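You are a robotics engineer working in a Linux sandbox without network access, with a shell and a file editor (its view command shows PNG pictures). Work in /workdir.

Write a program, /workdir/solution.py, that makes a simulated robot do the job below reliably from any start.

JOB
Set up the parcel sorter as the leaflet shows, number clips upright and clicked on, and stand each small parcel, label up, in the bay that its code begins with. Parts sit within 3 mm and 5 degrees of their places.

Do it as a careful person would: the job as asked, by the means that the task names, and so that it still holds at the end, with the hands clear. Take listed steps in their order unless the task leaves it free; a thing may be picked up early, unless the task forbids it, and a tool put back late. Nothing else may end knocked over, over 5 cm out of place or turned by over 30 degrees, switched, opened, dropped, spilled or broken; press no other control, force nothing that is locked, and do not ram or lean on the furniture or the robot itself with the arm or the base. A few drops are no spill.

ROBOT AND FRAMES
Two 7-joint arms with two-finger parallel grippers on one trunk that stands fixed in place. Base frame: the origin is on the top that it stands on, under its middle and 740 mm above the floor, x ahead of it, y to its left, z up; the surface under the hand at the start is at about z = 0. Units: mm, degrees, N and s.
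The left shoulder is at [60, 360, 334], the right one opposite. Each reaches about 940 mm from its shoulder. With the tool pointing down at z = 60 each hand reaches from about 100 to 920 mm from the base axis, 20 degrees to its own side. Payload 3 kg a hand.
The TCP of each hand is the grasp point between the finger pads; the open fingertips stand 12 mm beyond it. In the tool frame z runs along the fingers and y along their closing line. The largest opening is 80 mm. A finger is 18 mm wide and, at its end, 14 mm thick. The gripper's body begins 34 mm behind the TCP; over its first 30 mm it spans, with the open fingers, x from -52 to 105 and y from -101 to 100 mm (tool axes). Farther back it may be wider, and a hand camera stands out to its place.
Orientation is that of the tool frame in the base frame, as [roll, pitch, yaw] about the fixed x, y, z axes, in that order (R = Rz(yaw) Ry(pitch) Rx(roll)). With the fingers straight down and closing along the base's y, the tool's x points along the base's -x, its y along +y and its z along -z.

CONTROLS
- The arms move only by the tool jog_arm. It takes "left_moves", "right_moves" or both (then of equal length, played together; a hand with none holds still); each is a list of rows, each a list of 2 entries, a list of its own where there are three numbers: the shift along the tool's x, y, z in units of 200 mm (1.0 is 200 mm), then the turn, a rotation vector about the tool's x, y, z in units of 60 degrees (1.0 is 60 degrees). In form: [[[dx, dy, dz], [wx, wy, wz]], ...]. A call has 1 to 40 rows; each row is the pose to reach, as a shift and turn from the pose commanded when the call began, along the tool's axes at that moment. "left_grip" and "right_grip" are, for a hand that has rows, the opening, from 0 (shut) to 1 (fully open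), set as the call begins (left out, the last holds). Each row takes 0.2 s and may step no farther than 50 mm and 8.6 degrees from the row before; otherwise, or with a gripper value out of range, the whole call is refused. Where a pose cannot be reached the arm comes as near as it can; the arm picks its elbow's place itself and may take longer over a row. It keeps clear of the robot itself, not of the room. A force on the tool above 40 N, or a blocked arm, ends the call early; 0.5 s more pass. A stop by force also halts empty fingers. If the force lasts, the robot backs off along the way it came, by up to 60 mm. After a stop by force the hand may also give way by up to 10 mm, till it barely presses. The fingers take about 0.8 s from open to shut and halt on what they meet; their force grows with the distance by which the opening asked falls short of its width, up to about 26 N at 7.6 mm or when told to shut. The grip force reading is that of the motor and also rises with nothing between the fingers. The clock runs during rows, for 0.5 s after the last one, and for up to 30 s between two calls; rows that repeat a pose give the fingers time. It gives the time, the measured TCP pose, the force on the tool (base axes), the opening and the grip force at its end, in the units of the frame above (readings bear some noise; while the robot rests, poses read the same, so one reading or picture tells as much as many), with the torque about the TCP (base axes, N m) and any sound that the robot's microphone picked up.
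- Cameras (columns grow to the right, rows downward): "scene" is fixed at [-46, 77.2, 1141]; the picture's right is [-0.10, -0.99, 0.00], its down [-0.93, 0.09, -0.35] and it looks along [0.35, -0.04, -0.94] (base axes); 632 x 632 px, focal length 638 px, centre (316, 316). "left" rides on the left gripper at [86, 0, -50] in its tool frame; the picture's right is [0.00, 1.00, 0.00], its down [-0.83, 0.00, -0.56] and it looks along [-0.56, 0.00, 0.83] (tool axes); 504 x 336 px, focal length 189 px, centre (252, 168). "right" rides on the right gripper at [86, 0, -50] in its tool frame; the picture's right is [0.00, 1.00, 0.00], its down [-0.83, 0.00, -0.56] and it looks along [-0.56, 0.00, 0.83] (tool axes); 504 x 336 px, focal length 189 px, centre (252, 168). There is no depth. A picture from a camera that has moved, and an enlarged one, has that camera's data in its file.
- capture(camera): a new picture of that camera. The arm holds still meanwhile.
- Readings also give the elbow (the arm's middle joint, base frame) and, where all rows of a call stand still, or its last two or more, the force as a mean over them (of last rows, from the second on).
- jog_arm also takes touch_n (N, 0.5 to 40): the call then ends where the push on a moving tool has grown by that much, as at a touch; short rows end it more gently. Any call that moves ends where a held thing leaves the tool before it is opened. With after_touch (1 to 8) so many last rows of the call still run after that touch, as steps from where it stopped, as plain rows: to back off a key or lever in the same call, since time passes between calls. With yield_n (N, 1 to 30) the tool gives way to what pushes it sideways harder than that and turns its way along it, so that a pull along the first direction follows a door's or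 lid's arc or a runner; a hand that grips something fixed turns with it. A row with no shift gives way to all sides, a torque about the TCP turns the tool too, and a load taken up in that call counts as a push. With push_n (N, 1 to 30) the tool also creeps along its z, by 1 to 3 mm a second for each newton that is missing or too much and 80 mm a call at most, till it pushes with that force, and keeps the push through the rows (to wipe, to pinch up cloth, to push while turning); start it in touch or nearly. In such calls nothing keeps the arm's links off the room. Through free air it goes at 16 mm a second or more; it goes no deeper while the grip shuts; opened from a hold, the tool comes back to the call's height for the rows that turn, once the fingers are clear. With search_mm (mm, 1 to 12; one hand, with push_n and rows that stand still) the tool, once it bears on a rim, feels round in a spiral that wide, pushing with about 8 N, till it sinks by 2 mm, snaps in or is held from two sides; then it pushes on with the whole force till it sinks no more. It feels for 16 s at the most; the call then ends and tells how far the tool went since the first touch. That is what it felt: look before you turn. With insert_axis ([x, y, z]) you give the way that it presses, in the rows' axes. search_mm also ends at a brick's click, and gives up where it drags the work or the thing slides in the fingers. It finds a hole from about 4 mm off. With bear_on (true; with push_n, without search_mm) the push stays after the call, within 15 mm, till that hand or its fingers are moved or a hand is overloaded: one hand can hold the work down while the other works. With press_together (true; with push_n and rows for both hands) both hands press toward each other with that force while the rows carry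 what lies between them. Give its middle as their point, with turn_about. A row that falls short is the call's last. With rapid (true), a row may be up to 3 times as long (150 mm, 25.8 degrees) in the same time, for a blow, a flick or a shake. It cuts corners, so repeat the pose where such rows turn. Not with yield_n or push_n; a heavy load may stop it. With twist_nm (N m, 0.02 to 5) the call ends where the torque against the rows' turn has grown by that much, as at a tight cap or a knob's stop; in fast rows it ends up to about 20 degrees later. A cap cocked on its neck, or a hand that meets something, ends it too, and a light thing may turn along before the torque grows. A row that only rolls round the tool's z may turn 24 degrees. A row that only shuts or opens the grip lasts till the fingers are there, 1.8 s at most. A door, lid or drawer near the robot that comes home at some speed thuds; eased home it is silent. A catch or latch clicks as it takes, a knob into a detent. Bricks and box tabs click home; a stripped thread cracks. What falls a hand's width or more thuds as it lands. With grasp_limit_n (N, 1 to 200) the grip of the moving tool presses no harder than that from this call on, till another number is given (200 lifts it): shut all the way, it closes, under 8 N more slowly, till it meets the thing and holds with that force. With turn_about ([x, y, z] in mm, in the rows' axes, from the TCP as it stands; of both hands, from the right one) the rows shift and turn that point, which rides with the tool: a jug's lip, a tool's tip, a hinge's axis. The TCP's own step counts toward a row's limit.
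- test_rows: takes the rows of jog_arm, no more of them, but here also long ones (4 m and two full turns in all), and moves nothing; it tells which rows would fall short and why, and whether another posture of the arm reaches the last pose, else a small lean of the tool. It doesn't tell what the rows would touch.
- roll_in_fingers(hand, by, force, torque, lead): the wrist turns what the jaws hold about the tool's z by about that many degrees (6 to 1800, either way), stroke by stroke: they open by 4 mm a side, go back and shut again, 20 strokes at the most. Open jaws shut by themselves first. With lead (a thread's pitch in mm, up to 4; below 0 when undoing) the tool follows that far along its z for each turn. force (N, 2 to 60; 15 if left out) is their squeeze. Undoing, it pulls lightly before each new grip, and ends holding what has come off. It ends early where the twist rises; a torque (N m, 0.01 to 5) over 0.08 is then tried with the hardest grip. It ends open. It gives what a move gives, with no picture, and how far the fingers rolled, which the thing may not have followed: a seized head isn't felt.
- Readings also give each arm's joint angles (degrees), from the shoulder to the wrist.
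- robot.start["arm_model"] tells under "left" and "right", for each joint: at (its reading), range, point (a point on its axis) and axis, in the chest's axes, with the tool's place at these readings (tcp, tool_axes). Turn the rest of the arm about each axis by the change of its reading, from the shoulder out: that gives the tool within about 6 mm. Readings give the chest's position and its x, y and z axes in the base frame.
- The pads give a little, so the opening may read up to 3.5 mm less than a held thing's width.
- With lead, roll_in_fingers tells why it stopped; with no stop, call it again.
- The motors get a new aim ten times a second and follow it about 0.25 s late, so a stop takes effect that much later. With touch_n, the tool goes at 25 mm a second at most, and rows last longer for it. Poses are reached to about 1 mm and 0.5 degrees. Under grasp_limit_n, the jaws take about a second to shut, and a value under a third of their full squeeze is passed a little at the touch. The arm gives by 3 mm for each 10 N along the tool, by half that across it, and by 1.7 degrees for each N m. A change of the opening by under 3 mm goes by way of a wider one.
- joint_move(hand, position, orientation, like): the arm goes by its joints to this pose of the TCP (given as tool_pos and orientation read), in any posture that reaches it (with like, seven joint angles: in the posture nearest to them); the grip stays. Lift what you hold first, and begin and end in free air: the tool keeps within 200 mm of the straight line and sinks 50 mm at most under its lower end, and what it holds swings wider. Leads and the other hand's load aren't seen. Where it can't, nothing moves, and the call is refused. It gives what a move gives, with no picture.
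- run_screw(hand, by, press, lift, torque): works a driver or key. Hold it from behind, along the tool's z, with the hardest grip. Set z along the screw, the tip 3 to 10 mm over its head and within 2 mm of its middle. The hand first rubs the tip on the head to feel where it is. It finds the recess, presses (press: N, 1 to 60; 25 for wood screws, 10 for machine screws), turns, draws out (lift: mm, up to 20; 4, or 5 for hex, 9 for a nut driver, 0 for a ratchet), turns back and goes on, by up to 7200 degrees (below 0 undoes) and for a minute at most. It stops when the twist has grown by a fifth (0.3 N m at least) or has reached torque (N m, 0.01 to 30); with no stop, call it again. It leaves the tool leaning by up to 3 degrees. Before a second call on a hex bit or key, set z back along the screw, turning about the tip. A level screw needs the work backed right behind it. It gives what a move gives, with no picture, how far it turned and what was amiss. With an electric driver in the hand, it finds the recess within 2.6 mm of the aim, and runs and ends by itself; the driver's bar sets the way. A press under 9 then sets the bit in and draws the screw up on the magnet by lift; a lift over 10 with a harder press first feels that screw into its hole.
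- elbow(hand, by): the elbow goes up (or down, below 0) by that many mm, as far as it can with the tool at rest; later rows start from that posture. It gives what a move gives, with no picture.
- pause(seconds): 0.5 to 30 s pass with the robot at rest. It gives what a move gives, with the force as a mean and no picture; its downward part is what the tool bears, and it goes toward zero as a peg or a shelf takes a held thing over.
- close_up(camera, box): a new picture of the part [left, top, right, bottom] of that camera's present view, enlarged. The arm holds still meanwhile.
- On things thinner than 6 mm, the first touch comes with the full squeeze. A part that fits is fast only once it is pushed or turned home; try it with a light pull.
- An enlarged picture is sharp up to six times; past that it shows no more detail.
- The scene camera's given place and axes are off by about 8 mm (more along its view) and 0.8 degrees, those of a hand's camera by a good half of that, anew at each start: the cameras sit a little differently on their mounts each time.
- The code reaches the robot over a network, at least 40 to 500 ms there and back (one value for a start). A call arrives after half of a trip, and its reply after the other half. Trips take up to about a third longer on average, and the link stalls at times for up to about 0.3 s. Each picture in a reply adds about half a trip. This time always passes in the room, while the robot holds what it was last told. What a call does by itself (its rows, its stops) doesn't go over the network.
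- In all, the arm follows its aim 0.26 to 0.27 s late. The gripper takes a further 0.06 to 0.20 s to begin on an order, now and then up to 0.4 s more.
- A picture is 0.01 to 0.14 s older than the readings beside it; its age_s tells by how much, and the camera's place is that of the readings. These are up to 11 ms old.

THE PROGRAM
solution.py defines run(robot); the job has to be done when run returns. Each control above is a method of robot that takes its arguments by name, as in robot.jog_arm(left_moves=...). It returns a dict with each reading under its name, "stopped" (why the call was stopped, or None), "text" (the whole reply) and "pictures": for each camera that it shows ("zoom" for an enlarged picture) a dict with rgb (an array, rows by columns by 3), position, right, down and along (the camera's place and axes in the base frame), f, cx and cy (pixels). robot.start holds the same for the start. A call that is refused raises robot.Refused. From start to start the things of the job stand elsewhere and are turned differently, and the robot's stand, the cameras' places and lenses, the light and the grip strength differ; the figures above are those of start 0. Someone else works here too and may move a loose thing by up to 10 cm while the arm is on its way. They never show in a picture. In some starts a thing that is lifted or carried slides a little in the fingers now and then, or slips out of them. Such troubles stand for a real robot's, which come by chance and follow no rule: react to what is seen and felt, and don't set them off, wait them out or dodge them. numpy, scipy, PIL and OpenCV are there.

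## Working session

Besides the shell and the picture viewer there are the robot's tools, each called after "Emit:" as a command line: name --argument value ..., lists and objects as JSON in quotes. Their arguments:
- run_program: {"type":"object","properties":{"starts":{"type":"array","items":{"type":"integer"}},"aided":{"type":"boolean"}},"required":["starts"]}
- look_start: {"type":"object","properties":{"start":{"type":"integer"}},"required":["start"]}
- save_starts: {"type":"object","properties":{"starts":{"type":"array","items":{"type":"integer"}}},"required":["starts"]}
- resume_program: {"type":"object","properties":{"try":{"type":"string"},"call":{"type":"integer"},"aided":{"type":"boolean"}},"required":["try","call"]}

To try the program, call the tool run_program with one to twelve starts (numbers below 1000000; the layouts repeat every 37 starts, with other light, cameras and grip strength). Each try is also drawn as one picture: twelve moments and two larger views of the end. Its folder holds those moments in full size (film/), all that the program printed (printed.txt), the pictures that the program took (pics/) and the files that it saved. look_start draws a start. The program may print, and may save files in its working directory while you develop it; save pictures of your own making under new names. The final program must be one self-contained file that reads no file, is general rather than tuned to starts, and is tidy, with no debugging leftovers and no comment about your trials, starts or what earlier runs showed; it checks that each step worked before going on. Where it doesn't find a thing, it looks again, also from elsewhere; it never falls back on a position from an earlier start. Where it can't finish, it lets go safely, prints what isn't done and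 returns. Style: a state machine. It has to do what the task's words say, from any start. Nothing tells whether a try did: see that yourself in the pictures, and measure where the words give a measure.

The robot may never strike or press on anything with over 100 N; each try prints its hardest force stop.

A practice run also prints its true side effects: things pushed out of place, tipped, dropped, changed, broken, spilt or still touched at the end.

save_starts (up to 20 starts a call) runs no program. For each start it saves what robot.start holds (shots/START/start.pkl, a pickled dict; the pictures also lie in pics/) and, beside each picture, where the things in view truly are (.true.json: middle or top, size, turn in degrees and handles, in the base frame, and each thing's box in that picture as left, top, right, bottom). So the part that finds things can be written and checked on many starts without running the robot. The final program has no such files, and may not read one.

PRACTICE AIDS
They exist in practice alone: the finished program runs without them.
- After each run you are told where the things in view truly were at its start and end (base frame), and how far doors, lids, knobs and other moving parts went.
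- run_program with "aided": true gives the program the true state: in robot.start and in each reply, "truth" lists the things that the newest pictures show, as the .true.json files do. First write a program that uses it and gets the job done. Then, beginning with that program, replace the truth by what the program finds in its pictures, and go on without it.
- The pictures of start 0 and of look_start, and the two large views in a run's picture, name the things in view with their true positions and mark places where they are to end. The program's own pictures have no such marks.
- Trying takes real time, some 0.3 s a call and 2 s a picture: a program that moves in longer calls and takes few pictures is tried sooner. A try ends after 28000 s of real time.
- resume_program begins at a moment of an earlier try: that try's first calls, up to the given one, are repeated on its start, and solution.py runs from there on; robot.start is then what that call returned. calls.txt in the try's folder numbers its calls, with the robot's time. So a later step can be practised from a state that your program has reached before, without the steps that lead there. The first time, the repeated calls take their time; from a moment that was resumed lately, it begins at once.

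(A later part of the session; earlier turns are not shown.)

```bash
cd /workdir && for s in 137 138 139 140; do echo == $s; grep -nE "^(plan|PRINT|put|take|push|    tray)|SETBACK|REFUSED" runs/019_start$s/trace.txt | grep -v "^[0-9]*:take T" | cut -c1-230 | head -70; done | head -150
```

```text
== 137
29:    tray P[260.9  55.1   0. ][ 0.  0. -0.] leaflet None [-0.7  3.5  2.8  0.3  0.1  0.2] [-1.4 -2.1  6.9 -0.4 -0.1 -0.2]
52:    tray P[260.9  55.1   0. ][ 0.  0. -0.] leaflet P[486.9  55.3  -0. ][ 0.   0.  -0.3] [-0.7  3.5  2.8  0.3  0.1  0.2] [-1.4 -2.1  6.9 -0.4 -0.1 -0.2]
54:plan short divider 1 -> T(short divider 1 right grasp P[25.  0. 12.][180.   0.   0.] cost 3.2 pick 3.1 open 17 put 0.0 open 13 goal P[261.  211.1  23.8][ 0.  0. -0.]) cpu0.4
56:  #48 joint_move REFUSED it found no way there; nothing moved [  56.2   25.4   19.6   85.2   -8.8   70.8 -103. ] [array([-60.1, -45. ,   0.2, 135.1,  -0.1,  89.9,   0. ])]
65:take SETBACK the right arm did not get where it was sent
66:PRINT Setback: the right arm did not get where it was sent.
89:plan short divider 1 -> T(short divider 1 right grasp P[25.  0. 12.][180.   0. 180.] cost 4.1 pick 4.0 open 17 put 0.0 open 13 goal P[261.  211.1  23.8][ 0.  0. -0.]) cpu0.3
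234:put SETBACK short divider 1 does not go into its place
235:PRINT Setback: short divider 1 does not go into its place.
251:put  P[247.1 288.9  22. ][ 0.   0.  -0.1] -> None cpu0.2
253:  #205 joint_move REFUSED it found no way there; nothing moved [ 73.1  19.3   2.7  81.2 -16.3  76.8  79. ] [array([ 56.3,  46.5,  19.3,  96.5, -44.4,  42.7, 103.7])]
255:  #207 joint_move REFUSED it found no way there; nothing moved [ 73.5  19.3   2.2  81.3 -16.   76.6  79. ] [array([ 56.3,  46.5,  19.3,  96.5, -44.4,  42.6, 103.8])]
257:  #209 joint_move REFUSED it found no way there; nothing moved [ 73.6  19.4   2.1  81.2 -16.   76.5  79. ] [array([ 56.3,  46.5,  19.3,  96.4, -44.4,  42.6, 103.8])]
259:  #211 joint_move REFUSED it found no way there; nothing moved [ 73.8  19.4   1.8  81.2 -15.9  76.4  79. ] [array([ 56.3,  46.5,  19.3,  96.4, -44.5,  42.5, 103.9])]
261:  #213 joint_move REFUSED it found no way there; nothing moved [ 73.8  19.3   1.8  81.2 -16.   76.4  79. ] [array([ 56.4,  46.5,  19.2,  96.4, -44.5,  42.5, 103.9])]
263:  #215 joint_move REFUSED it found no way there; nothing moved [ 73.2  19.6   2.6  80.9 -16.2  76.3  79. ] [array([ 56.4,  46.6,  19.3,  96.1, -44.5,  42.5, 103.7])]
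265:  #217 joint_move REFUSED it found no way there; nothing moved [ 73.7  19.7   2.   80.8 -16.   76.1  79. ] [array([ 56.4,  46.6,  19.3,  96. , -44.5,  42.4, 103.8])]
267:  #219 joint_move REFUSED it found no way there; nothing moved [ 73.9  19.9   1.8  80.5 -15.9  76.   79. ] [array([ 56.5,  46.8,  19.3,  95.7, -44.5,  42.3, 103.8])]
269:  #221 joint_move REFUSED it found no way there; nothing moved [ 74.2  20.5   1.7  79.6 -15.9  76.6  79. ] [array([ 56.8,  47.3,  19.3,  95. , -44.4,  42.8, 103.7])]
272:  #223 joint_move REFUSED it found no way there; nothing moved [ 74.2  20.5   1.7  79.6 -15.9  76.6  79. ] [array([ 56.8,  47.3,  19.3,  95. , -44.4,  42.8, 103.7])]
274:  #225 joint_move REFUSED it found no way there; nothing moved [ 74.2  20.5   1.7  79.6 -15.9  76.6  79. ] [array([ 56.8,  47.3,  19.3,  95. , -44.4,  42.8, 103.7])]
276:  #227 joint_move REFUSED it found no way there; nothing moved [ 74.2  20.5   1.7  79.6 -15.9  76.6  79. ] [array([ 56.8,  47.3,  19.3,  95. , -44.4,  42.8, 103.7])]
279:  #229 joint_move REFUSED it found no way there; nothing moved [ 74.2  20.5   1.7  79.6 -15.9  76.6  79. ] [array([ 56.8,  47.3,  19.3,  95. , -44.4,  42.8, 103.7])]
281:  #231 joint_move REFUSED it found no way there; nothing moved [ 74.2  20.5   1.7  79.6 -15.9  76.6  79. ] [array([ 56.8,  47.3,  19.3,  95. , -44.4,  42.8, 103.7])]
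283:  #233 joint_move REFUSED it found no way there; nothing moved [ 74.2  20.5   1.7  79.6 -15.9  76.6  79. ] [array([ 56.8,  47.3,  19.3,  95. , -44.4,  42.8, 103.7])]
286:  #235 joint_move REFUSED it found no way there; nothing moved [ 74.2  20.5   1.7  79.6 -15.9  76.6  79. ] [array([ 56.8,  47.3,  19.3,  95. , -44.4,  42.8, 103.7])]
288:  #237 joint_move REFUSED it found no way there; nothing moved [ 74.2  20.5   1.7  79.6 -15.9  76.6  79. ] [array([ 56.8,  47.3,  19.3,  95. , -44.4,  42.8, 103.7])]
290:  #239 joint_move REFUSED it found no way there; nothing moved [ 74.2  20.5   1.7  79.6 -15.9  76.6  79. ] [array([ 56.8,  47.3,  19.3,  95. , -44.4,  42.8, 103.7])]
293:  #241 joint_move REFUSED it found no way there; nothing moved [ 74.2  20.5   1.7  79.6 -15.9  76.6  79. ] [array([ 56.8,  47.3,  19.3,  95. , -44.4,  42.8, 103.7])]
295:  #243 joint_move REFUSED it found no way there; nothing moved [ 74.2  20.5   1.7  79.6 -15.9  76.6  79. ] [array([ 56.8,  47.3,  19.3,  95. , -44.4,  42.8, 103.7])]
297:  #245 joint_move REFUSED it found no way there; nothing moved [ 74.2  20.5   1.7  79.6 -15.9  76.6  79. ] [array([ 56.8,  47.3,  19.3,  95. , -44.4,  42.8, 103.7])]
299:  #247 joint_move REFUSED it found no way there; nothing moved [ 74.2  20.5   1.7  79.6 -15.9  76.6  79. ] [array([ 56.8,  47.3,  19.3,  95. , -44.4,  42.8, 103.7])]
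301:  #249 joint_move REFUSED it found no way there; nothing moved [ 74.2  20.5   1.7  79.6 -15.9  76.6  79. ] [array([ 56.8,  47.3,  19.3,  95. , -44.4,  42.8, 103.7])]
303:  #251 joint_move REFUSED it found no way there; nothing moved [ 74.2  20.5   1.7  79.6 -15.9  76.6  79. ] [array([ 56.8,  47.3,  19.3,  95. , -44.4,  42.8, 103.7])]
378:PRINT Setback: short divider 2 is not to be seen.
428:PRINT Setback: short divider 2 is not to be seen.
429:plan short divider 1 -> T(short divider 1 right grasp P[25.  0. 12.][180.   0. 180.] cost 4.0 pick 3.8 open 23 put 0.2 open 13 goal P[261.  211.1  23.8][ -0.  -0. 180.]) cpu0.3
467:put  P[261.  211.1  23.8][ -0.  -0. 180.] True -> None cpu0.2
471:plan short divider 3 -> T(short divider 3 right grasp P[25.  0. 12.][180.  15.   0.] cost 6.9 pick 6.5 open 17 put 0.4 open 13 goal P[260.9   3.1  23.8][ 0.  0. -0.]) cpu1.8
476:  #398 joint_move REFUSED it found no way there; nothing moved [  67.7   49.9    4.9   43.1   10.4   92.  -109. ] [array([  70.7,  -19.8,    1.2,  129.7,    0.5,   70.3, -103.4])]
481:take SETBACK the right arm did not get where it was sent
482:PRINT Setback: the right arm did not get where it was sent.
498:plan short divider 3 -> T(short divider 3 left grasp P[25.  0. 12.][180.   0.   0.] cost 7.2 pick 7.2 open 17 put 0.0 open 13 goal P[260.9   3.1  23.8][ -0.  -0. 180.]) cpu1.2
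499:  #411 joint_move REFUSED it found no way there; nothing moved [ -98.6  -24.8   81.5  166.5 -123.2  -29.7  -71. ] [array([  0.6, -39.2,   0.7, 150.9,   1. ,  89.2,   0.9])]
514:take SETBACK the hand met something on its way to short divider 3
515:PRINT Setback: the hand met something on its way to short divider 3.
530:plan short divider 3 -> T(short divider 3 left grasp P[25.  0. 12.][180.   0. 180.] cost 7.5 pick 7.5 open 17 put 0.0 open 13 goal P[260.9   3.1  23.8][ -0.  -0. 180.]) cpu1.3
538:take SETBACK the left arm does not reach short divider 3
539:PRINT Setback: the left arm does not reach short divider 3.
554:plan short divider 4 -> T(short divider 4 left grasp P[25.  0. 18.][180.   0.   0.] cost 7.5 pick 7.4 open 23 put 0.1 open 13 goal P[ 260.8 -100.9   23.8][ -0.  -0. 180.]) cpu1.0
555:  #443 joint_move REFUSED it found no way there; nothing moved [  58.9   18.9  -86.   165.5 -123.6  -22.9  -81. ] [array([  0.8, -39.1,   0.6, 150.9,   0.9,  89. ,   1. ])]
565:take SETBACK the left arm did not get where it was sent
566:PRINT Setback: the left arm did not get where it was sent.
577:plan short divider 4 -> T(short divider 4 left grasp P[50.  0. 12.][180.   0. 180.] cost 7.6 pick 7.6 open 17 put 0.1 open 13 goal P[ 260.8 -100.9   23.8][ 0.  0. -0.]) cpu0.8
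591:  #466 joint_move REFUSED it found no way there; nothing moved [-11.1 -62.4   1.  166.9   1.1  75.5 -11. ] [array([ -66.7,   18.2,   70.3,  159.5,  129. ,  -21.9, -128.5])]
598:put SETBACK the left arm did not get where it was sent
599:PRINT Setback: the left arm did not get where it was sent.
629:put  P[245.3 401.5  22. ][ 0. -0.  0.] -> None cpu0.4
638:plan short divider 4 -> T(short divider 4 left grasp P[50.  0. 12.][180.   0.   0.] cost 7.6 pick 7.6 open 17 put 0.1 open 13 goal P[ 260.8 -100.9   23.8][ 0.  0. -0.]) cpu0.6
652:  #507 joint_move REFUSED it found no way there; nothing moved [  -8.6  -62.2   -1.2  166.8   -1.    75.4 -189. ] [array([  47.3,   18.7,  -71.2,  159.8, -127.2,  -22.5,  -73.6])]
659:put SETBACK the left arm did not get where it was sent
660:PRINT Setback: the left arm did not get where it was sent.
674:put  P[245.3 401.5  22. ][ 0. -0.  0.] -> None cpu0.2
683:plan short divider 3 -> T(short divider 3 left grasp P[50.  0. 12.][180.   0. 180.] cost 7.6 pick 7.6 open 17 put 0.0 open 13 goal P[260.9   3.1  23.8][ -0.  -0. 180.]) cpu1.4
684:  #528 joint_move REFUSED it found no way there; nothing moved [ -61.4   19.9   75.1  161.4  123.5  -23.2 -113. ] [array([ -5.4, -50.5,   0.6, 156.9,  -1.2,  94.3,  -4.7])]
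694:take SETBACK the left arm did not get where it was sent
695:PRINT Setback: the left arm did not get where it was sent.
724:plan short divider 3 -> T(short divider 3 left grasp P[50.  0. 12.][180.   0.   0.] cost 7.8 pick 7.7 open 17 put 0.0 open 13 goal P[260.9   3.1  23.8][ -0.  -0. 180.]) cpu2.6
738:put SETBACK there is no clear way for the left arm
739:PRINT Setback: there is no clear way for the left arm.
== 138
27:    tray P[311.3 -45.4   0. ][ 0. -0.  0.] leaflet None [ 1.4  3.6 -0.5  0.4 -0.   0. ] [-1.4  3.5  6.1 -0.2  0.3 -0. ]
52:    tray P[311.3 -45.4   0. ][ 0. -0.  0.] leaflet P[514.7 -57.2   0. ][ 0.   0.  -3.8] [ 1.4  3.6 -0.5  0.4 -0.   0. ] [-1.4  3.5  6.1 -0.2  0.3 -0. ]
54:plan short divider 1 -> T(short divider 1 right grasp P[ 0.  0. 12.][180.   0. 180.] cost 0.5 pick 0.5 open 17 put 0.1 open 13 goal P[311.3 110.6  23.8][ 0. -0.  0.]) cpu0.1
91:put  P[311.3 110.6  23.8][ 0. -0.  0.] True -> None cpu0.2
95:plan short divider 2 -> T(short divider 2 right grasp P[ 0.  0. 12.][180.   0. 180.] cost 0.1 pick 0.1 open 17 put 0.0 open 13 goal P[311.3   6.6  23.8][ 0. -0.  0.]) cpu0.1
101:take SETBACK short divider 2 is not where it was
102:PRINT Setback: short divider 2 is not where it was.
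128:plan short divider 2 -> T(short divider 2 right grasp P[ 0.  0. 12.][180.   0.   0.] cost 0.1 pick 0.1 open 17 put 0.0 open 13 goal P[311.3   6.6  23.8][  -0.    0. -180.]) cpu0.1
164:put  P[311.3   6.6  23.8][  -0.    0. -180.] True -> None cpu0.2
168:plan short divider 3 -> T(short divider 3 right grasp P[ 0.  0. 12.][180.   0. 180.] cost 0.8 pick 0.1 open 17 put 0.7 open 13 goal P[311.3 -97.4  23.8][ 0. -0.  0.]) cpu0.1
204:put  P[311.3 -97.4  23.8][ 0. -0.  0.] True -> None cpu0.2
208:plan short divider 4 -> T(short divider 4 right grasp P[25.  0. 12.][180. -15. 180.] cost 4.4 pick 2.3 open 23 put 2.1 open 13 goal P[ 311.3 -201.4   23.8][ 0. -0.  0.]) cpu0.7
246:put  P[ 311.3 -201.4   23.8][ 0. -0.  0.] True -> None cpu0.2
250:plan long divider -> T(long divider right grasp P[30.  0. 21.][180.   0. 180.] cost 5.6 pick 5.5 open 32 put 0.1 open 13 goal P[311.3 -45.4  23.8][-0. -0. 90.]) cpu0.2
286:put  P[311.3 -45.4  23.8][-0. -0. 90.] True -> None cpu0.1
290:PRINT Setback: long divider does not sit as it should.
291:plan long divider -> T(long divider right grasp P[ 0.  0. 12.][180.   0. 180.] cost 0.1 pick 0.0 open 23 put 0.0 open 13 goal P[311.3 -45.4  23.8][-0. -0. 90.]) cpu0.1
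296:take SETBACK long divider is not where it was
297:PRINT Setback: long divider is not where it was.
308:plan long divider -> T(long divider left grasp P[ 0.  0. 12.][180.   0. 180.] cost 1.5 pick 1.5 open 23 put 0.1 open 13 goal P[311.3 -45.4  23.8][  0.   0. -90.]) cpu0.1
347:put  P[311.3 -45.4  23.8][  0.   0. -90.] True -> None cpu0.3
351:plan clip 1 -> T(clip 1 left grasp P[0. 0. 6.][180.   0. 180.] cost 1.1 pick 0.0 open 35 put 1.0 open 25 goal P[388.5  86.6  52. ][  0.   0. -90.]) cpu0.0
377:put  P[388.5  86.6  52. ][  0.   0. -90.] True -> None cpu0.2
381:plan clip 2 -> T(clip 2 right grasp P[0.  0.  8.5][180.   0.   0.] cost 4.5 pick 4.4 open 35 put 0.1 open 25 goal P[388.5 -17.4  52. ][  0.   0. -90.]) cpu0.4
410:put  P[388.5 -17.4  52. ][  0.   0. -90.] True -> None cpu0.2
414:plan clip 3 -> T(clip 3 left grasp P[0. 0. 6.][180.   0. 180.] cost 1.7 pick 0.7 open 35 put 1.1 open 25 goal P[ 388.5 -121.4   52. ][  0.   0. -90.]) cpu0.0
441:put  P[ 388.5 -121.4   52. ][  0.   0. -90.] True -> None cpu0.1
445:plan clip 4 -> T(clip 4 right grasp P[ 0. -0.  6.][-180.    -0.    60.5] cost 14.1 pick 4.5 open 51 put 3.3 open 41 goal P[160.  80.  10.][0. 0. 0.]) cpu1.4
472:put  P[160.  80.  10.][0. 0. 0.] False -> None cpu0.2
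476:plan clip 4 -> T(clip 4 right grasp P[ 0.  0. 12.][180.   0.   0.] cost 3.9 pick 3.9 open 35 put 0.0 open 25 goal P[234.1  86.6  52. ][  0.   0. -90.]) cpu0.4
504:put  P[234.1  86.6  52. ][  0.   0. -90.] True -> None cpu0.2
508:plan clip 5 -> T(clip 5 left grasp P[0.  0.  8.5][180. -15. 180.] cost 3.2 pick 2.3 open 35 put 0.9 open 25 goal P[234.1 -17.4  52. ][  0.   0. -90.]) cpu0.1
535:put  P[234.1 -17.4  52. ][  0.   0. -90.] True -> None cpu0.1
539:plan clip 6 -> T(clip 6 left grasp P[0. 0. 6.][180.   0. 180.] cost 1.1 pick 0.0 open 35 put 1.1 open 25 goal P[ 234.1 -121.4   52. ][  0.   0. -90.]) cpu0.0
565:put  P[ 234.1 -121.4   52. ][  0.   0. -90.] True -> None cpu0.2
569:plan parcel 1 -> T(parcel 1 right grasp P[ 0.  0. 21.][180.   0.   0.] cost 1.6 pick 0.4 open 71 put 1.2 open 61 goal P[348.   58.6  36.8][  0.   0. -90.]) cpu0.1
575:take SETBACK parcel 1 is not where it was
576:PRINT Setback: parcel 1 is not where it was.
593:plan parcel 1 -> T(parcel 1 right grasp P[ 0.  0. 21.][180.   0. 180.] cost 2.6 pick 0.0 open 71 put 2.6 open 61 goal P[348.   58.6  36.8][  0.   0. -90.]) cpu0.1
627:put  P[348.   58.6  36.8][  0.   0. -90.] True -> None cpu0.3
631:plan parcel 2 -> T(parcel 2 right grasp P[ 0.  0. 26.][180.   0.   0.] cost 0.8 pick 0.1 open 67 put 0.8 open 57 goal P[348.  -45.4  41.8][  0.   0. -90.]) cpu0.1
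668:put  P[348.  -45.4  41.8][  0.   0. -90.] True -> None cpu0.2
672:plan parcel 3 -> T(parcel 3 left grasp None cost 17.7 pick 2.3 open 5 put 2.3 open 5 goal P[  20.7 -157.    27.5][  0.    0.  -25.9]) cpu25.7
674:  #474 joint_move REFUSED it found no way there; nothing moved [ 63.2 -11.7  15.7 114.4  21.1  58.  -45. ] [array([-60. , -45.1,   0. , 135.1,   0. ,  89.8,   0. ])]
684:push SETBACK the left arm did not get where it was sent
685:PRINT Setback: the left arm did not get where it was sent.
695:plan parcel 3 -> T(parcel 3 left grasp P[-30.    0.   23.5][180.  15.   0.] cost 17.8 pick 13.3 open 66 put 0.1 open 56 goal P[520.  280.   27.5][0. 0. 0.]) cpu26.8
701:take SETBACK parcel 3 is not where it was
702:PRINT Setback: parcel 3 is not where it was.
728:plan parcel 3 -> T(parcel 3 left grasp None cost 22.2 pick 5.9 open 5 put 5.9 open 5 goal P[  15.9 -170.    27.5][ -0.   -0.  -17.8]) cpu31.1
740:push T(parcel 3 left grasp None cost 22.2 pick 5.9 open 5 put 5.9 open 5 goal P[  15.9 -170.    27.5][ -0.   -0.  -17.8]) -> None cpu0.3
745:plan parcel 3 -> T(parcel 3 right grasp P[-18.    0.   17.5][180.   0.   0.] cost 15.8 pick 11.8 open 66 put 0.0 open 56 goal P[520.  280.   27.5][ 0.  0. 45.]) cpu27.5
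754:take SETBACK the right arm does not reach parcel 3
755:PRINT Setback: the right arm does not reach parcel 3.
759:  #526 joint_move REFUSED it found no way there; nothing moved [ 73.4 -73.5  -0.6 167.9  20.   92.1  73. ] [array([-164.2,  -26.9,  -72.3,  167.9,  126.9,  -32.4, -171.9])]
771:plan parcel 3 -> T(parcel 3 right grasp P[-18.    0.   17.5][180.   0. 180.] cost 15.9 pick 11.9 open 66 put 0.0 open 56 goal P[520.  280.   27.5][ 0.  0. 45.]) cpu25.9
780:take SETBACK the right arm does not reach parcel 3
781:PRINT Setback: the right arm does not reach parcel 3.
785:  #541 joint_move REFUSED it found no way there; nothing moved [ 73.3 -73.5  -0.1 167.9  20.4  92.   73. ] [array([-162.9,  -23.8,  -73.6,  166.9,  129.6,  -30.1,    5. ])]
787:  #543 joint_move REFUSED it found no way there; nothing moved [135.2 -76.6  -1.3 169.  -22.1  93.1 -75. ] [array([-153.6,  -31.8,  -63.8,  165.1,  129.2,  -29. ,    1.7])]
804:plan parcel 3 -> T(parcel 3 right grasp P[-6.   0.  27.5][180. -45.   0.] cost 17.0 pick 11.7 open 66 put 0.8 open 56 goal P[520.  280.   27.5][ 0.  0. 45.]) cpu27.5
815:put SETBACK there is no clear way for the right arm
816:PRINT Setback: there is no clear way for the right arm.
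830:put  P[  18.8 -173.    27.5][ -0.   -0.  -14.4] -> None cpu0.2
837:plan parcel 3 -> T(parcel 3 right grasp P[-30.    0.   23.5][180.   0.   0.] cost 16.9 pick 12.5 open 66 put 0.1 open 56 goal P[520.  280.   27.5][ 0.  0. 45.]) cpu25.4
838:  #578 joint_move REFUSED it found no way there; nothing moved [-149.3  -21.8  -84.2  167.2  123.3  -26.3 -165. ] [array([ 73. , -73.4,  -0.1, 167.8,  20.3,  92.2,  72.7])]
849:take SETBACK the right arm did not get where it was sent
850:PRINT Setback: the right arm did not get where it was sent.
858:plan parcel 3 -> T(parcel 3 right grasp P[-30.    0.   23.5][180.   0. 180.] cost 17.0 pick 12.6 open 66 put 0.1 open 56 goal P[520.  280.   27.5][ 0.  0. 90.]) cpu27.2
859:  #593 joint_move REFUSED it found no way there; nothing moved [-149.4  -23.   -83.9  167.6  121.5  -27.1   17. ] [array([ 73.1, -73.7,   0.1, 168. ,  20.4,  92.4,  72.9])]
== 139
28:    tray P[ 310.8 -145.     0. ][-0. -0. -0.] leaflet None [-1.1 -1.9 -5.6 -0.   0.1 -0.2] [ 3.5  1.8 -1.7  0.2 -0.1 -0.2]
54:    tray P[ 310.8 -145.     0. ][-0. -0. -0.] leaflet P[ 540.7 -178.1   -0. ][0.  0.  0.1] [-1.1 -1.9 -5.6 -0.   0.1 -0.2] [ 3.5  1.8 -1.7  0.2 -0.1 -0.2]
56:plan short divider 1 -> T(short divider 1 right grasp P[ 0.  0. 12.][180.   0. 180.] cost 0.5 pick 0.4 open 17 put 0.0 open 13 goal P[310.8  11.   23.8][-0. -0. -0.]) cpu0.1
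177:put SETBACK short divider 1 does not go into its place
178:PRINT Setback: short divider 1 does not go into its place.
232:put SETBACK short divider 1 does not go into its place
233:PRINT Setback: short divider 1 does not go into its place.
```

```bash
cd /workdir && sed -n 52,135p runs/019_start137/trace.txt | cut -c1-260
```

```text
    tray P[260.9  55.1   0. ][ 0.  0. -0.] leaflet P[486.9  55.3  -0. ][ 0.   0.  -0.3] [-0.7  3.5  2.8  0.3  0.1  0.2] [-1.4 -2.1  6.9 -0.4 -0.1 -0.2]
    short divider 1 [247. 289.  22.  -0.]; short divider 2 [247. 327.  22.  -0.]; short divider 3 [247. 365.  22.  -0.]; short divider 4 [247. 403.  22.  -0.]; long divider [416.  55.  22.  90.]; clip 1 [ 401.  288.   10. -156.]; clip 2 [451. 382.  10.  -6.]; 
plan short divider 1 -> T(short divider 1 right grasp P[25.  0. 12.][180.   0.   0.] cost 3.2 pick 3.1 open 17 put 0.0 open 13 goal P[261.  211.1  23.8][ 0.  0. -0.]) cpu0.4
  #47 t96 joint l [  6.8 662.6 491.3] w 80.1 F [0.6 1.1 0. ]   
  #48 joint_move REFUSED it found no way there; nothing moved [  56.2   25.4   19.6   85.2   -8.8   70.8 -103. ] [array([-60.1, -45. ,   0.2, 135.1,  -0.1,  89.9,   0. ])]
  #49 t99 jog_a r [ 318.6 -603.5  493.2] w 80.0 F [ 1.2 -0.1 -0.2]   
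  #50 t100 jog_a r [ 422.6 -542.2  491.5] w 80.0 F [0.8 1.7 0. ]   
  #51 t102 jog_a r [ 509.1 -438.9  482.3] w 80.0 F [ 1.  -0.1 -0.4]   
  #52 t104 jog_a r [ 561.7 -302.5  461.8] w 80.0 F [-0.7  1.   0.1]   
  #53 t106 jog_a r [ 569.7 -142.2  437.2] w 80.0 F [ 0.2 -0.1  1.1]   
  #54 t108 jog_a r [522.8  22.7 407.5] w 80.0 F [0.1 0.1 0.5]   
  #55 t111 jog_a r [422.8 172.8 370. ] w 80.0 F [-0.2  1.1 -0.8]   
  #56 t114 jog_a r [292.1 272.9 334.9] w 80.0 F [-1.  -1.2 -1. ]   
take SETBACK the right arm did not get where it was sent
PRINT Setback: the right arm did not get where it was sent.
  #57 t116 jog_a r [292.3 272.7 334.9] w 80.0 F [ 0.4 -0.3  0.3] {'right_grip': 1.0}  
  #58 t117 jog_a r [292.9 272.5 335.3] w 80.0 F [ 0.7  0.2 -0.7]   
  #59 t122 joint r [ 213.2 -625.8  491.1] w 80.0 F [ 0.2 -0.2 -0.3]   
  #60 t124 joint l [214.  626.2 490.9] w 80.1 F [ 0.  -0.4  0.8]   
  #61 t126 joint r [ 213.4 -625.7  491.1] w 80.0 F [ 0.8 -0.3 -0.2]   
  #62 t128 joint l [301.4 334.6 341.9] w 80.1 F [-0.1 -0.5  0.4]   
  #63 pic28 close_up
confirm left short divider 1 P[247.1 288.9  22. ][ 0.   0.  -0.1] -> P[247.1 288.9  22. ][ 0.   0.  -0.1] cpu0.1
    truth short divider [246.0, 288.0, 22.0] 0.0 0 err [1.1 0.9 0. ]
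  #64 pic29 close_up
confirm left short divider 2 P[247.1 326.8  22. ][ 0.   0.  -0.1] -> P[247.1 326.8  22. ][ 0.   0.  -0.1] cpu0.0
    truth short divider [246.0, 326.0, 22.0] 0.0 0 err [1.1 0.8 0. ]
  #65 pic30 close_up
confirm left short divider 3 P[247.2 364.7  22. ][ 0.   0.  -0.1] -> P[247.2 364.7  22. ][ 0.   0.  -0.1] cpu0.1
    truth short divider [246.0, 364.0, 22.0] 0.0 0 err [1.2 0.7 0. ]
  #66 pic31 close_up
confirm left short divider 4 P[247.4 402.7  22. ][ 0.   0.  -0.1] -> P[247.4 402.7  22. ][ 0.   0.  -0.1] cpu0.1
    truth short divider [246.0, 402.0, 22.0] 0.0 0 err [1.4 0.7 0. ]
  #67 pic32 close_up
confirm left clip 1 P[401.  288.1  10. ][   0.    -0.  -156.2] -> P[400.9 288.   10. ][   0.     0.  -156.8] cpu0.1
    truth number clip [400.0, 288.0, 10.0] -156.0 0 err [ 0.9 -0.  -0. ]
measure  -> None cpu0.7
plan short divider 1 -> T(short divider 1 right grasp P[25.  0. 12.][180.   0. 180.] cost 4.1 pick 4.0 open 17 put 0.0 open 13 goal P[261.  211.1  23.8][ 0.  0. -0.]) cpu0.3
  #68 t136 joint l [  6.7 662.1 491.2] w 80.1 F [ 0.6 -0.3  0.4]   
  #69 t142 joint r [271.8 288.8 152.6] w 80.0 F [ 0.5 -1.1  0.5]   
  #70 t143 joint r [272.1 289.2 107.6] w 80.0 F [-0.2 -0.4  0.3]   
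  #71 pic33 close_up
confirm right short divider 1 P[247.1 288.9  22. ][ 0.   0.  -0.1] -> P[247.1 288.9  22. ][ 0.   0.  -0.1] cpu0.0
    truth short divider [246.0, 288.0, 22.0] 0.0 0 err [1.1 0.9 0. ]
  #72 t146 jog_a r [272.2 289.1 107.8] w 17.2 F [-0.1  0.5 -0.1] {'right_grip': 0.2125}  
  #73 t150 jog_a r [272.3 288.6  37. ] w 17.2 F [-0.3 -0.6 -0.1] {'touch_n': 5}  
  #74 t151 jog_a r [272.5 289.7  33.9] w 17.2 F [-0.1  0.8  0.3] {'touch_n': 5}  
  #75 t153 jog_a r [272.7 289.   33.8] w 4.5 F [-0.8 -2.   0.2] {'right_grip': 0.0}  
  #76 pic34 close_up
held_pose right P[25.6  0.  11.8][180.    0.1 180. ] -> P[29.6 -0.4 11. ][-179.9    1.7 -179.9] cpu0.1
    truth short divider [246.0, 289.0, 22.0] 0.0 1 err [-2.9 -0.5  0.8] TRUE slide [1.1 0.  0. ] seen [ 4.3 -0.5 -1.5 -0.1 -1.6  0.1]
  #77 t156 jog_a r [272.4 288.7 108.2] w 4.5 F [0.1 0.7 0.4]   
take T(short divider 1 right grasp P[25.  0. 12.][180.   0. 180.] cost 4.1 pick 4.0 open 17 put 0.0 open 13 goal P[261.  211.1  23.8][ 0.  0. -0.]) -> None cpu0.3
  #78 t158 joint r [285.6 210.7 108.8] w 4.5 F [ 0.4 -0.1 -0.6]   
  #79 pic35 close_up
held_pose right P[29.6 -0.4 11. ][-179.9    1.7 -179.9] -> P[27.6 -0.3 12.8][-179.9    1.8 -180. ] cpu0.1
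    truth short divider [259.0, 211.0, 97.0] 0.0 0 err [-1.  -0.6 -1. ] TRUE slide [1.  0.2 0. ] seen [-2.   0.1  1.7  0.  -0.1 -0.1]
  #80 t160 jog_a r [284.2 211.1  80.7] w 4.5 F [-1.   0.3 -0.5] {'touch_n': 6}  
  #81 t162 jog_a r [284.1 211.2  76.6] w 4.5 F [ 0.5 -0.2 -0.4] {'touch_n': 6}  
  #82 t163 jog_a r [284.2 210.6  72.6] w 4.5 F [-0.4  1.  -0.4] {'touch_n': 6}  
  #83 t164 jog_a r [284.3 211.2  70.8] w 4.5 F [-0.5 -0.4  4.2] {'touch_n': 6}  
  #84 t165 jog_a r [285.4 211.6  67.3] w 4.5 F [1.  0.7 3.7] {'touch_n': 6}  
  #85 t167 jog_a r [286.1 211.7  64.6] w 4.5 F [0.2 1.1 4.8] {'touch_n': 6}  
  #86 t168 jog_a r [286.8 211.7  59.5] w 4.6 F [ 2.3 -0.4  4.4] {'touch_n': 6}  
  #87 t169 jog_a r [287.1 211.8  56.8] w 4.5 F [ 1.5 -0.7  4.5] {'touch_n': 6}  
  #88 t170 jog_a r [286.3 212.1  51.9] w 4.5 F [0.8 0.3 4.3] {'touch_n': 6}  
  #89 t172 jog_a r [286.6 211.8  48.5] w 4.5 F [1.1 1.6 5.1] {'touch_n': 6}  
  #90 t173 jog_a r [286.2 212.1  45.7] w 4.5 F [ 0.4 -1.   7.5] {'touch_n': 6}  
  #91 t175 jog_a r [285.2 211.9  46. ] w 4.5 F [0.6 1.5 1.3] {'touch_n': 6} stopped in row 2 (right hand): the force on the tool changed by as much as was asked; the commanded pose now l 
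  #92 t176 jog_a r [284.5 210.8  86.8] w 4.5 F [ 1.2 -0.3 -0.3]   
  #93 pic36 close_up
held_pose right P[27.6 -0.3 12.8][-179.9    1.8 -180. ] -> P[27.6 -0.3 12.8][-179.9    1.8 -180. ] cpu0.1
    truth short divider [256.0, 211.0, 83.0] 0.0 14 err [ 0.9 -0.5 -8.9] TRUE slide [ 4.9  0.1 -9.7] seen [ 0.  0. -0.  0.  0. -0.]
  #94 t178 jog_a r [284.7 211.   84.3] w 4.5 F [-0.5 -0.2 -0.5] {'touch_n': 6}  
  #95 t179 jog_a r [284.8 211.   80.3] w 4.5 F [-0.5 -0.4  0. ] {'touch_n': 6}  
  #96 t180 jog_a r [284.8 211.9  77.4] w 4.5 F [-0.3 -0.1  0.3] {'touch_n': 6}  
  #97 t182 jog_a r [284.5 211.4  73.7] w 4.5 F [1.1 0.7 0.5] {'touch_n': 6}  
  #98 t183 jog_a r [284.4 211.1  69.8] w 4.5 F [ 0.4  0.4 -0.4] {'touch_n': 6}  
  #99 t184 jog_a r [284.1 211.1  64.8] w 4.5 F [-0.4  0.   0.5] {'touch_n': 6}  
  #100 t186 jog_a r [284.  211.1  61.7] w 4.5 F [-0.2 -1.1  0.1] {'touch_n': 6}  
  #101 t187 jog_a r [284.2 211.3  57.9] w 4.5 F [ 0.3  0.2 -0.2] {'touch_n': 6}  
  #102 t188 jog_a r [284.  211.4  54.3] w 4.5 F [-1.8  1.2  0.7] {'touch_n': 6}  
  #103 t190 jog_a r [284.7 211.7  50.6] w 4.5 F [ 0.2  2.3 -0.2] {'touch_n': 6}  
  #104 t191 jog_a r [284.4 211.5  47.8] w 4.5 F [0.6 3.5 0.4] {'touch_n': 6}  
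```

```bash
cd /workdir && sed -n 54,110p runs/019_start139/trace.txt | cut -c1-260; grep -n "TRUE slide" runs/019_start139/trace.txt | head -30 | cut -c1-250
```

```text
    tray P[ 310.8 -145.     0. ][-0. -0. -0.] leaflet P[ 540.7 -178.1   -0. ][0.  0.  0.1] [-1.1 -1.9 -5.6 -0.   0.1 -0.2] [ 3.5  1.8 -1.7  0.2 -0.1 -0.2]
    short divider 1 [295.  89.  22.   0.]; short divider 2 [295. 126.  22.   0.]; short divider 3 [295. 164.  22.   0.]; short divider 4 [296. 202.  22.   0.]; long divider [ 465. -145.   22.   90.]; clip 1 [503. -76.  10. 160.]; clip 2 [447. 205.  10. -52.]; 
plan short divider 1 -> T(short divider 1 right grasp P[ 0.  0. 12.][180.   0. 180.] cost 0.5 pick 0.4 open 17 put 0.0 open 13 goal P[310.8  11.   23.8][-0. -0. -0.]) cpu0.1
  #49 t72 joint l [213.9 626.8 491.3] w 79.8 F [ 0.1  0.4 -0.4]   
  #50 t76 joint r [295.6  88.6 108.5] w 79.8 F [-0.4 -0.6  0. ]   
  #51 pic31 close_up
confirm right short divider 1 P[295.5  88.5  22. ][-0.  0.  0.] -> P[295.5  88.5  22. ][-0.  0.  0.] cpu0.1
    truth short divider [296.0, 88.0, 22.0] 0.0 0 err [-0.5  0.5  0. ]
  #52 t79 jog_a r [295.5  88.5 108.1] w 17.2 F [-0.1  0.1 -0.4] {'right_grip': 0.2125}  
  #53 t82 jog_a r [296.7  88.8  36.2] w 17.2 F [0.2 0.8 0.2] {'touch_n': 5}  
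  #54 t83 jog_a r [296.1  88.3  33.8] w 17.2 F [-0.9 -0.7  1. ] {'touch_n': 5}  
  #55 t84 jog_a r [295.5  88.   33.8] w 4.4 F [ 0.  -0.3  0.3] {'right_grip': 0.0}  
  #56 pic32 close_up
held_pose right P[ 0.   0.  11.8][180.  -0. 180.] -> P[-0.1  0.4  9.6][ 179.9    0.2 -179.8] cpu0.1
    truth short divider [295.0, 88.0, 22.0] 0.0 0 err [0.6 0.4 2.2] TRUE slide [0.5 0.  0. ] seen [-0.1  0.5 -2.2  0.1 -0.2  0.2]
  #57 t86 jog_a r [296.1  88.3 106.6] w 4.4 F [-0.9  0.2 -0.4]   
take T(short divider 1 right grasp P[ 0.  0. 12.][180.   0. 180.] cost 0.5 pick 0.4 open 17 put 0.0 open 13 goal P[310.8  11.   23.8][-0. -0. -0.]) -> None cpu0.3
  #58 t88 joint r [310.5  10.5 108.3] w 4.4 F [ 0.4  0.  -0.3]   
  #59 pic33 close_up
held_pose right P[-0.1  0.4  9.6][ 179.9    0.2 -179.8] -> P[-0.4  1.   6.5][179.7   3.1 179.9] cpu0.1
    truth short divider [310.0, 11.0, 97.0] 0.0 0 err [0.9 0.5 4.8] TRUE slide [ 0.5  0.5 -0.5] seen [ 0.2  0.6 -3.1  0.2 -2.8 -0.3]
  #60 t90 jog_a r [311.3  10.7  74.3] w 4.4 F [ 0.6 -0.6  0.4] {'touch_n': 6}  
  #61 t91 jog_a r [311.1  11.5  71.2] w 4.5 F [-0.3  1.6  0.8] {'touch_n': 6}  
  #62 t92 jog_a r [311.2  11.   67.7] w 4.5 F [0.5 1.8 0.3] {'touch_n': 6}  
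  #63 t93 jog_a r [311.6  11.8  65.5] w 4.4 F [-1.1  5.3  2. ] {'touch_n': 6}  
  #64 t94 jog_a r [311.5  11.9  61. ] w 4.4 F [2.  3.7 1.8] {'touch_n': 6}  
  #65 t95 jog_a r [311.8  11.9  57.7] w 4.4 F [1.9 4.3 1.2] {'touch_n': 6}  
  #66 t96 jog_a r [311.6  11.8  53.5] w 4.4 F [1.1 2.8 2. ] {'touch_n': 6}  
  #67 t97 jog_a r [311.8  11.7  49.5] w 4.4 F [1.7 3.2 1.1] {'touch_n': 6}  
  #68 t98 jog_a r [311.6  12.1  45.2] w 4.4 F [1.7 3.4 0.9] {'touch_n': 6}  
  #69 t99 jog_a r [311.7  12.2  41.1] w 4.4 F [0.4 2.7 1.3] {'touch_n': 6}  
  #70 t100 jog_a r [311.5  12.1  39.1] w 4.4 F [0.2 1.9 2.9] {'touch_n': 6}  
  #71 t102 jog_a r [311.   11.9  35.8] w 4.5 F [-1.4  2.   5. ] {'touch_n': 6}  
  #72 t102 jog_a r [311.2  11.9  35.6] w 4.4 F [0.  0.2 1. ] {'touch_n': 6} stopped in row 2 (right hand): the force on the tool changed by as much as was asked; the commanded pose now l 
  #73 t104 jog_a r [311.   10.7  79.2] w 4.4 F [ 1.2  0.9 -0.8]   
  #74 pic34 close_up
held_pose right P[-0.4  1.   6.5][179.7   3.1 179.9] -> P[-0.4  1.   6.5][179.7   3.1 179.9] cpu0.0
    truth short divider [310.0, 11.0, 68.0] 0.0 1 err [1.1 0.7 4.7] TRUE slide [0.8 0.3 2.5] seen [ 0. -0.  0. -0.  0.  0.]
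  #75 t105 jog_a r [310.9  10.7  77.7] w 4.4 F [-0.5 -1.  -0.2] {'touch_n': 6}  
  #76 t106 jog_a r [310.7  10.8  73.9] w 4.4 F [ 0.1 -0.8 -0.2] {'touch_n': 6}  
  #77 t107 jog_a r [310.9  11.1  70.7] w 4.4 F [0.4 0.7 0.5] {'touch_n': 6}  
  #78 t108 jog_a r [311.1  11.8  67.3] w 4.4 F [0.3 4.2 1. ] {'touch_n': 6}  
  #79 t109 jog_a r [311.   11.6  63.4] w 4.4 F [-0.6  4.   0.2] {'touch_n': 6}  
  #80 t110 jog_a r [311.   12.   59.3] w 4.4 F [-0.5  4.   0.9] {'touch_n': 6}  
  #81 t111 jog_a r [311.   11.9  55.4] w 4.4 F [-0.4  3.4  0.8] {'touch_n': 6}  
  #82 t112 jog_a r [311.2  11.8  52.1] w 4.4 F [-1.3  6.2  1.6] {'touch_n': 6}  
  #83 t113 jog_a r [311.7  12.   48.5] w 4.4 F [-0.4  6.3  1.8] {'touch_n': 6}  
  #84 t114 jog_a r [310.8  12.   44.2] w 4.4 F [1.  2.9 0.9] {'touch_n': 6}  
  #85 t115 jog_a r [311.4  11.9  39.9] w 4.4 F [-0.6  3.9  0.7] {'touch_n': 6}  
  #86 t116 jog_a r [310.7  12.   36.3] w 4.4 F [ 1.3  1.2 -0.1] {'touch_n': 6}  
  #87 t117 jog_a r [310.5  12.   35.5] w 4.4 F [ 0.3 -0.3  0.8] {'touch_n': 6} stopped in row 2 (right hand): the force on the tool changed by as much as was asked; the commanded pose now l 
  #88 t119 jog_a r [311.5  10.4  79.1] w 4.4 F [-0.6 -0.5 -0.1]   
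  #89 pic35 close_up
held_pose right P[-0.4  1.   6.5][179.7   3.1 179.9] -> P[-0.4  1.   6.5][179.7   3.1 179.9] cpu0.1
    truth short divider [311.0, 11.0, 68.0] 0.0 1 err [0.6 0.4 4.6] TRUE slide [0.3 0.6 2.4] seen [ 0. -0.  0. -0.  0.  0.]
  #90 t120 jog_a r [310.6  10.6  77.4] w 4.4 F [-0.4 -0.4  0.1] {'touch_n': 6}  
  #91 t121 jog_a r [309.4  10.7  73.6] w 4.4 F [ 0.4 -0.4 -1.1] {'touch_n': 6}  
68:    truth short divider [295.0, 88.0, 22.0] 0.0 0 err [0.6 0.4 2.2] TRUE slide [0.5 0.  0. ] seen [-0.1  0.5 -2.2  0.1 -0.2  0.2]
74:    truth short divider [310.0, 11.0, 97.0] 0.0 0 err [0.9 0.5 4.8] TRUE slide [ 0.5  0.5 -0.5] seen [ 0.2  0.6 -3.1  0.2 -2.8 -0.3]
91:    truth short divider [310.0, 11.0, 68.0] 0.0 1 err [1.1 0.7 4.7] TRUE slide [0.8 0.3 2.5] seen [ 0. -0.  0. -0.  0.  0.]
108:    truth short divider [311.0, 11.0, 68.0] 0.0 1 err [0.6 0.4 4.6] TRUE slide [0.3 0.6 2.4] seen [ 0. -0.  0. -0.  0.  0.]
116:    truth short divider [309.0, 11.0, 67.0] 0.0 1 err [0.7 0.7 4.7] TRUE slide [0.4 0.3 2.6] seen [ 0. -0.  0. -0.  0.  0.]
133:    truth short divider [313.0, 10.0, 68.0] 0.0 0 err [0.1 1.4 4.3] TRUE slide [-0.1 -0.4  2.1] seen [ 0. -0.  0. -0.  0.  0.]
150:    truth short divider [311.0, 12.0, 68.0] 0.0 0 err [0.2 1.  5.5] TRUE slide [-0.1  0.   3.3] seen [ 0. -0.  0. -0.  0.  0.]
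158:    truth short divider [311.0, 10.0, 68.0] 0.0 0 err [1.2 0.5 4.4] TRUE slide [1.  0.5 2.2] seen [ 0. -0.  0. -0.  0.  0.]
166:    truth short divider [309.0, 12.0, 68.0] 0.0 1 err [-0.   0.6  4.9] TRUE slide [-0.2  0.4  2.7] seen [ 0. -0.  0. -0.  0.  0.]
182:    truth short divider [297.0, 89.0, 97.0] 0.0 17 err [-1.   0.1  3.6] TRUE slide [-1.   0.9  1.4] seen [ 0. -0.  0. -0.  0.  0.]
187:    truth short divider [296.0, 88.0, 33.0] 0.0 11 err [0.1 1.4 5.5] TRUE slide [-0.4 -0.5  1.5] seen [  1.3  -0.1  -1.6  -0.1 -13.9  -0. ]
194:    truth short divider [294.0, 88.0, 29.0] 0.0 2 err [1.4 0.9 6.1] TRUE slide [ 0.1 -0.   4.2] seen [ 0.  0.  0. -0. -0. -0.]
201:    truth short divider [293.0, 89.0, 30.0] 0.0 2 err [1.9 0.2 6.7] TRUE slide [-0.2  0.5  3.5] seen [-0.3 -0.2 -1.3 -0.1 -4.1 -0.1]
206:    truth short divider [294.0, 88.0, 28.0] 0.0 6 err [3.1 1.2 6.8] TRUE slide [ 1.1 -0.5  5.3] seen [ 0.  0.  0. -0. -0.  0.]
211:    truth short divider [294.0, 89.0, 28.0] 0.0 6 err [2.6 0.6 6.7] TRUE slide [0.7 0.  5.1] seen [ 0.  0.  0. -0. -0.  0.]
219:    truth short divider [294.0, 87.0, 31.0] 0.0 1 err [2.  1.3 6.9] TRUE slide [ 0.  -0.6  5. ] seen [ 0.  0.  0. -0. -0.  0.]
227:    truth short divider [292.0, 88.0, 31.0] 0.0 1 err [1.7 0.7 6.4] TRUE slide [-0.1 -0.   4.5] seen [ 0.  0.  0. -0. -0.  0.]
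277:    truth short divider [297.0, 89.0, 22.0] 0.0 1 err [-3.1  0.4  0.2] TRUE slide [-0.6 -0.2 -0. ] seen [ 2.6  0.2 -0.2  0.  -0.3  0.3]
283:    truth short divider [310.0, 11.0, 96.0] 180.0 1 err [ 2.2 -0.2 -0.4] TRUE slide [-0.6 -0.4 -0.6] seen [-1.  -0.3  0.  -0.1 -0.  -0.2]
317:    truth short divider [296.0, 126.0, 22.0] 0.0 0 err [-0.6  0.3  0. ] TRUE slide [-0.6 -0.3  0. ] seen [ 0.  0.  0.  0. -0.  0.]
323:    truth short divider [312.0, -93.0, 97.0] 0.0 0 err [-0.2  0.6  3.2] TRUE slide [-0.5  0.3 -0.4] seen [ 0.   0.9 -3.6  0.2 -1.6  0. ]
339:    truth short divider [312.0, -95.0, 63.0] 0.0 1 err [-0.6  1.4  3.8] TRUE slide [-0.7 -0.5  3.7] seen [-0.  0.  0.  0.  0.  0.]
355:    truth short divider [311.0, -95.0, 65.0] 0.0 0 err [-0.3  1.3  3.1] TRUE slide [-0.4 -0.4  3.1] seen [-0.  0.  0.  0.  0.  0.]
371:    truth short divider [309.0, -94.0, 64.0] 0.0 1 err [-0.4  0.6  4. ] TRUE slide [-0.5  0.3  3.9] seen [-0.  0.  0.  0.  0.  0.]
377:    truth short divider [313.0, -94.0, 65.0] 0.0 0 err [-0.7  1.1  3.2] TRUE slide [-0.8 -0.2  3.1] seen [-0.  0.  0.  0.  0.  0.]
393:    truth short divider [311.0, -92.0, 65.0] 0.0 0 err [-0.   0.8  3. ] TRUE slide [-0.1  0.1  3. ] seen [-0.  0.  0.  0.  0.  0.]
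409:    truth short divider [312.0, -94.0, 64.0] 0.0 0 err [-0.4  0.6  3.2] TRUE slide [-0.5  0.3  3.2] seen [-0.  0.  0.  0.  0.  0.]
416:    truth short divider [308.0, -93.0, 65.0] 0.0 1 err [-0.2  0.9  2.9] TRUE slide [-0.3 -0.   2.9] seen [-0.  0.  0.  0.  0.  0.]
426:    truth short divider [297.0, 127.0, 96.0] 0.0 0 err [-0.7  0.8  3.8] TRUE slide [-0.7  0.1  3.8] seen [-0.  0.  0.  0.  0.  0.]
434:    truth short divider [295.0, 126.0, 31.0] 0.0 1 err [0.2 0.8 3.3] TRUE slide [0.1 0.1 3.3] seen [-0.  0.  0.  0.  0.  0.]
```

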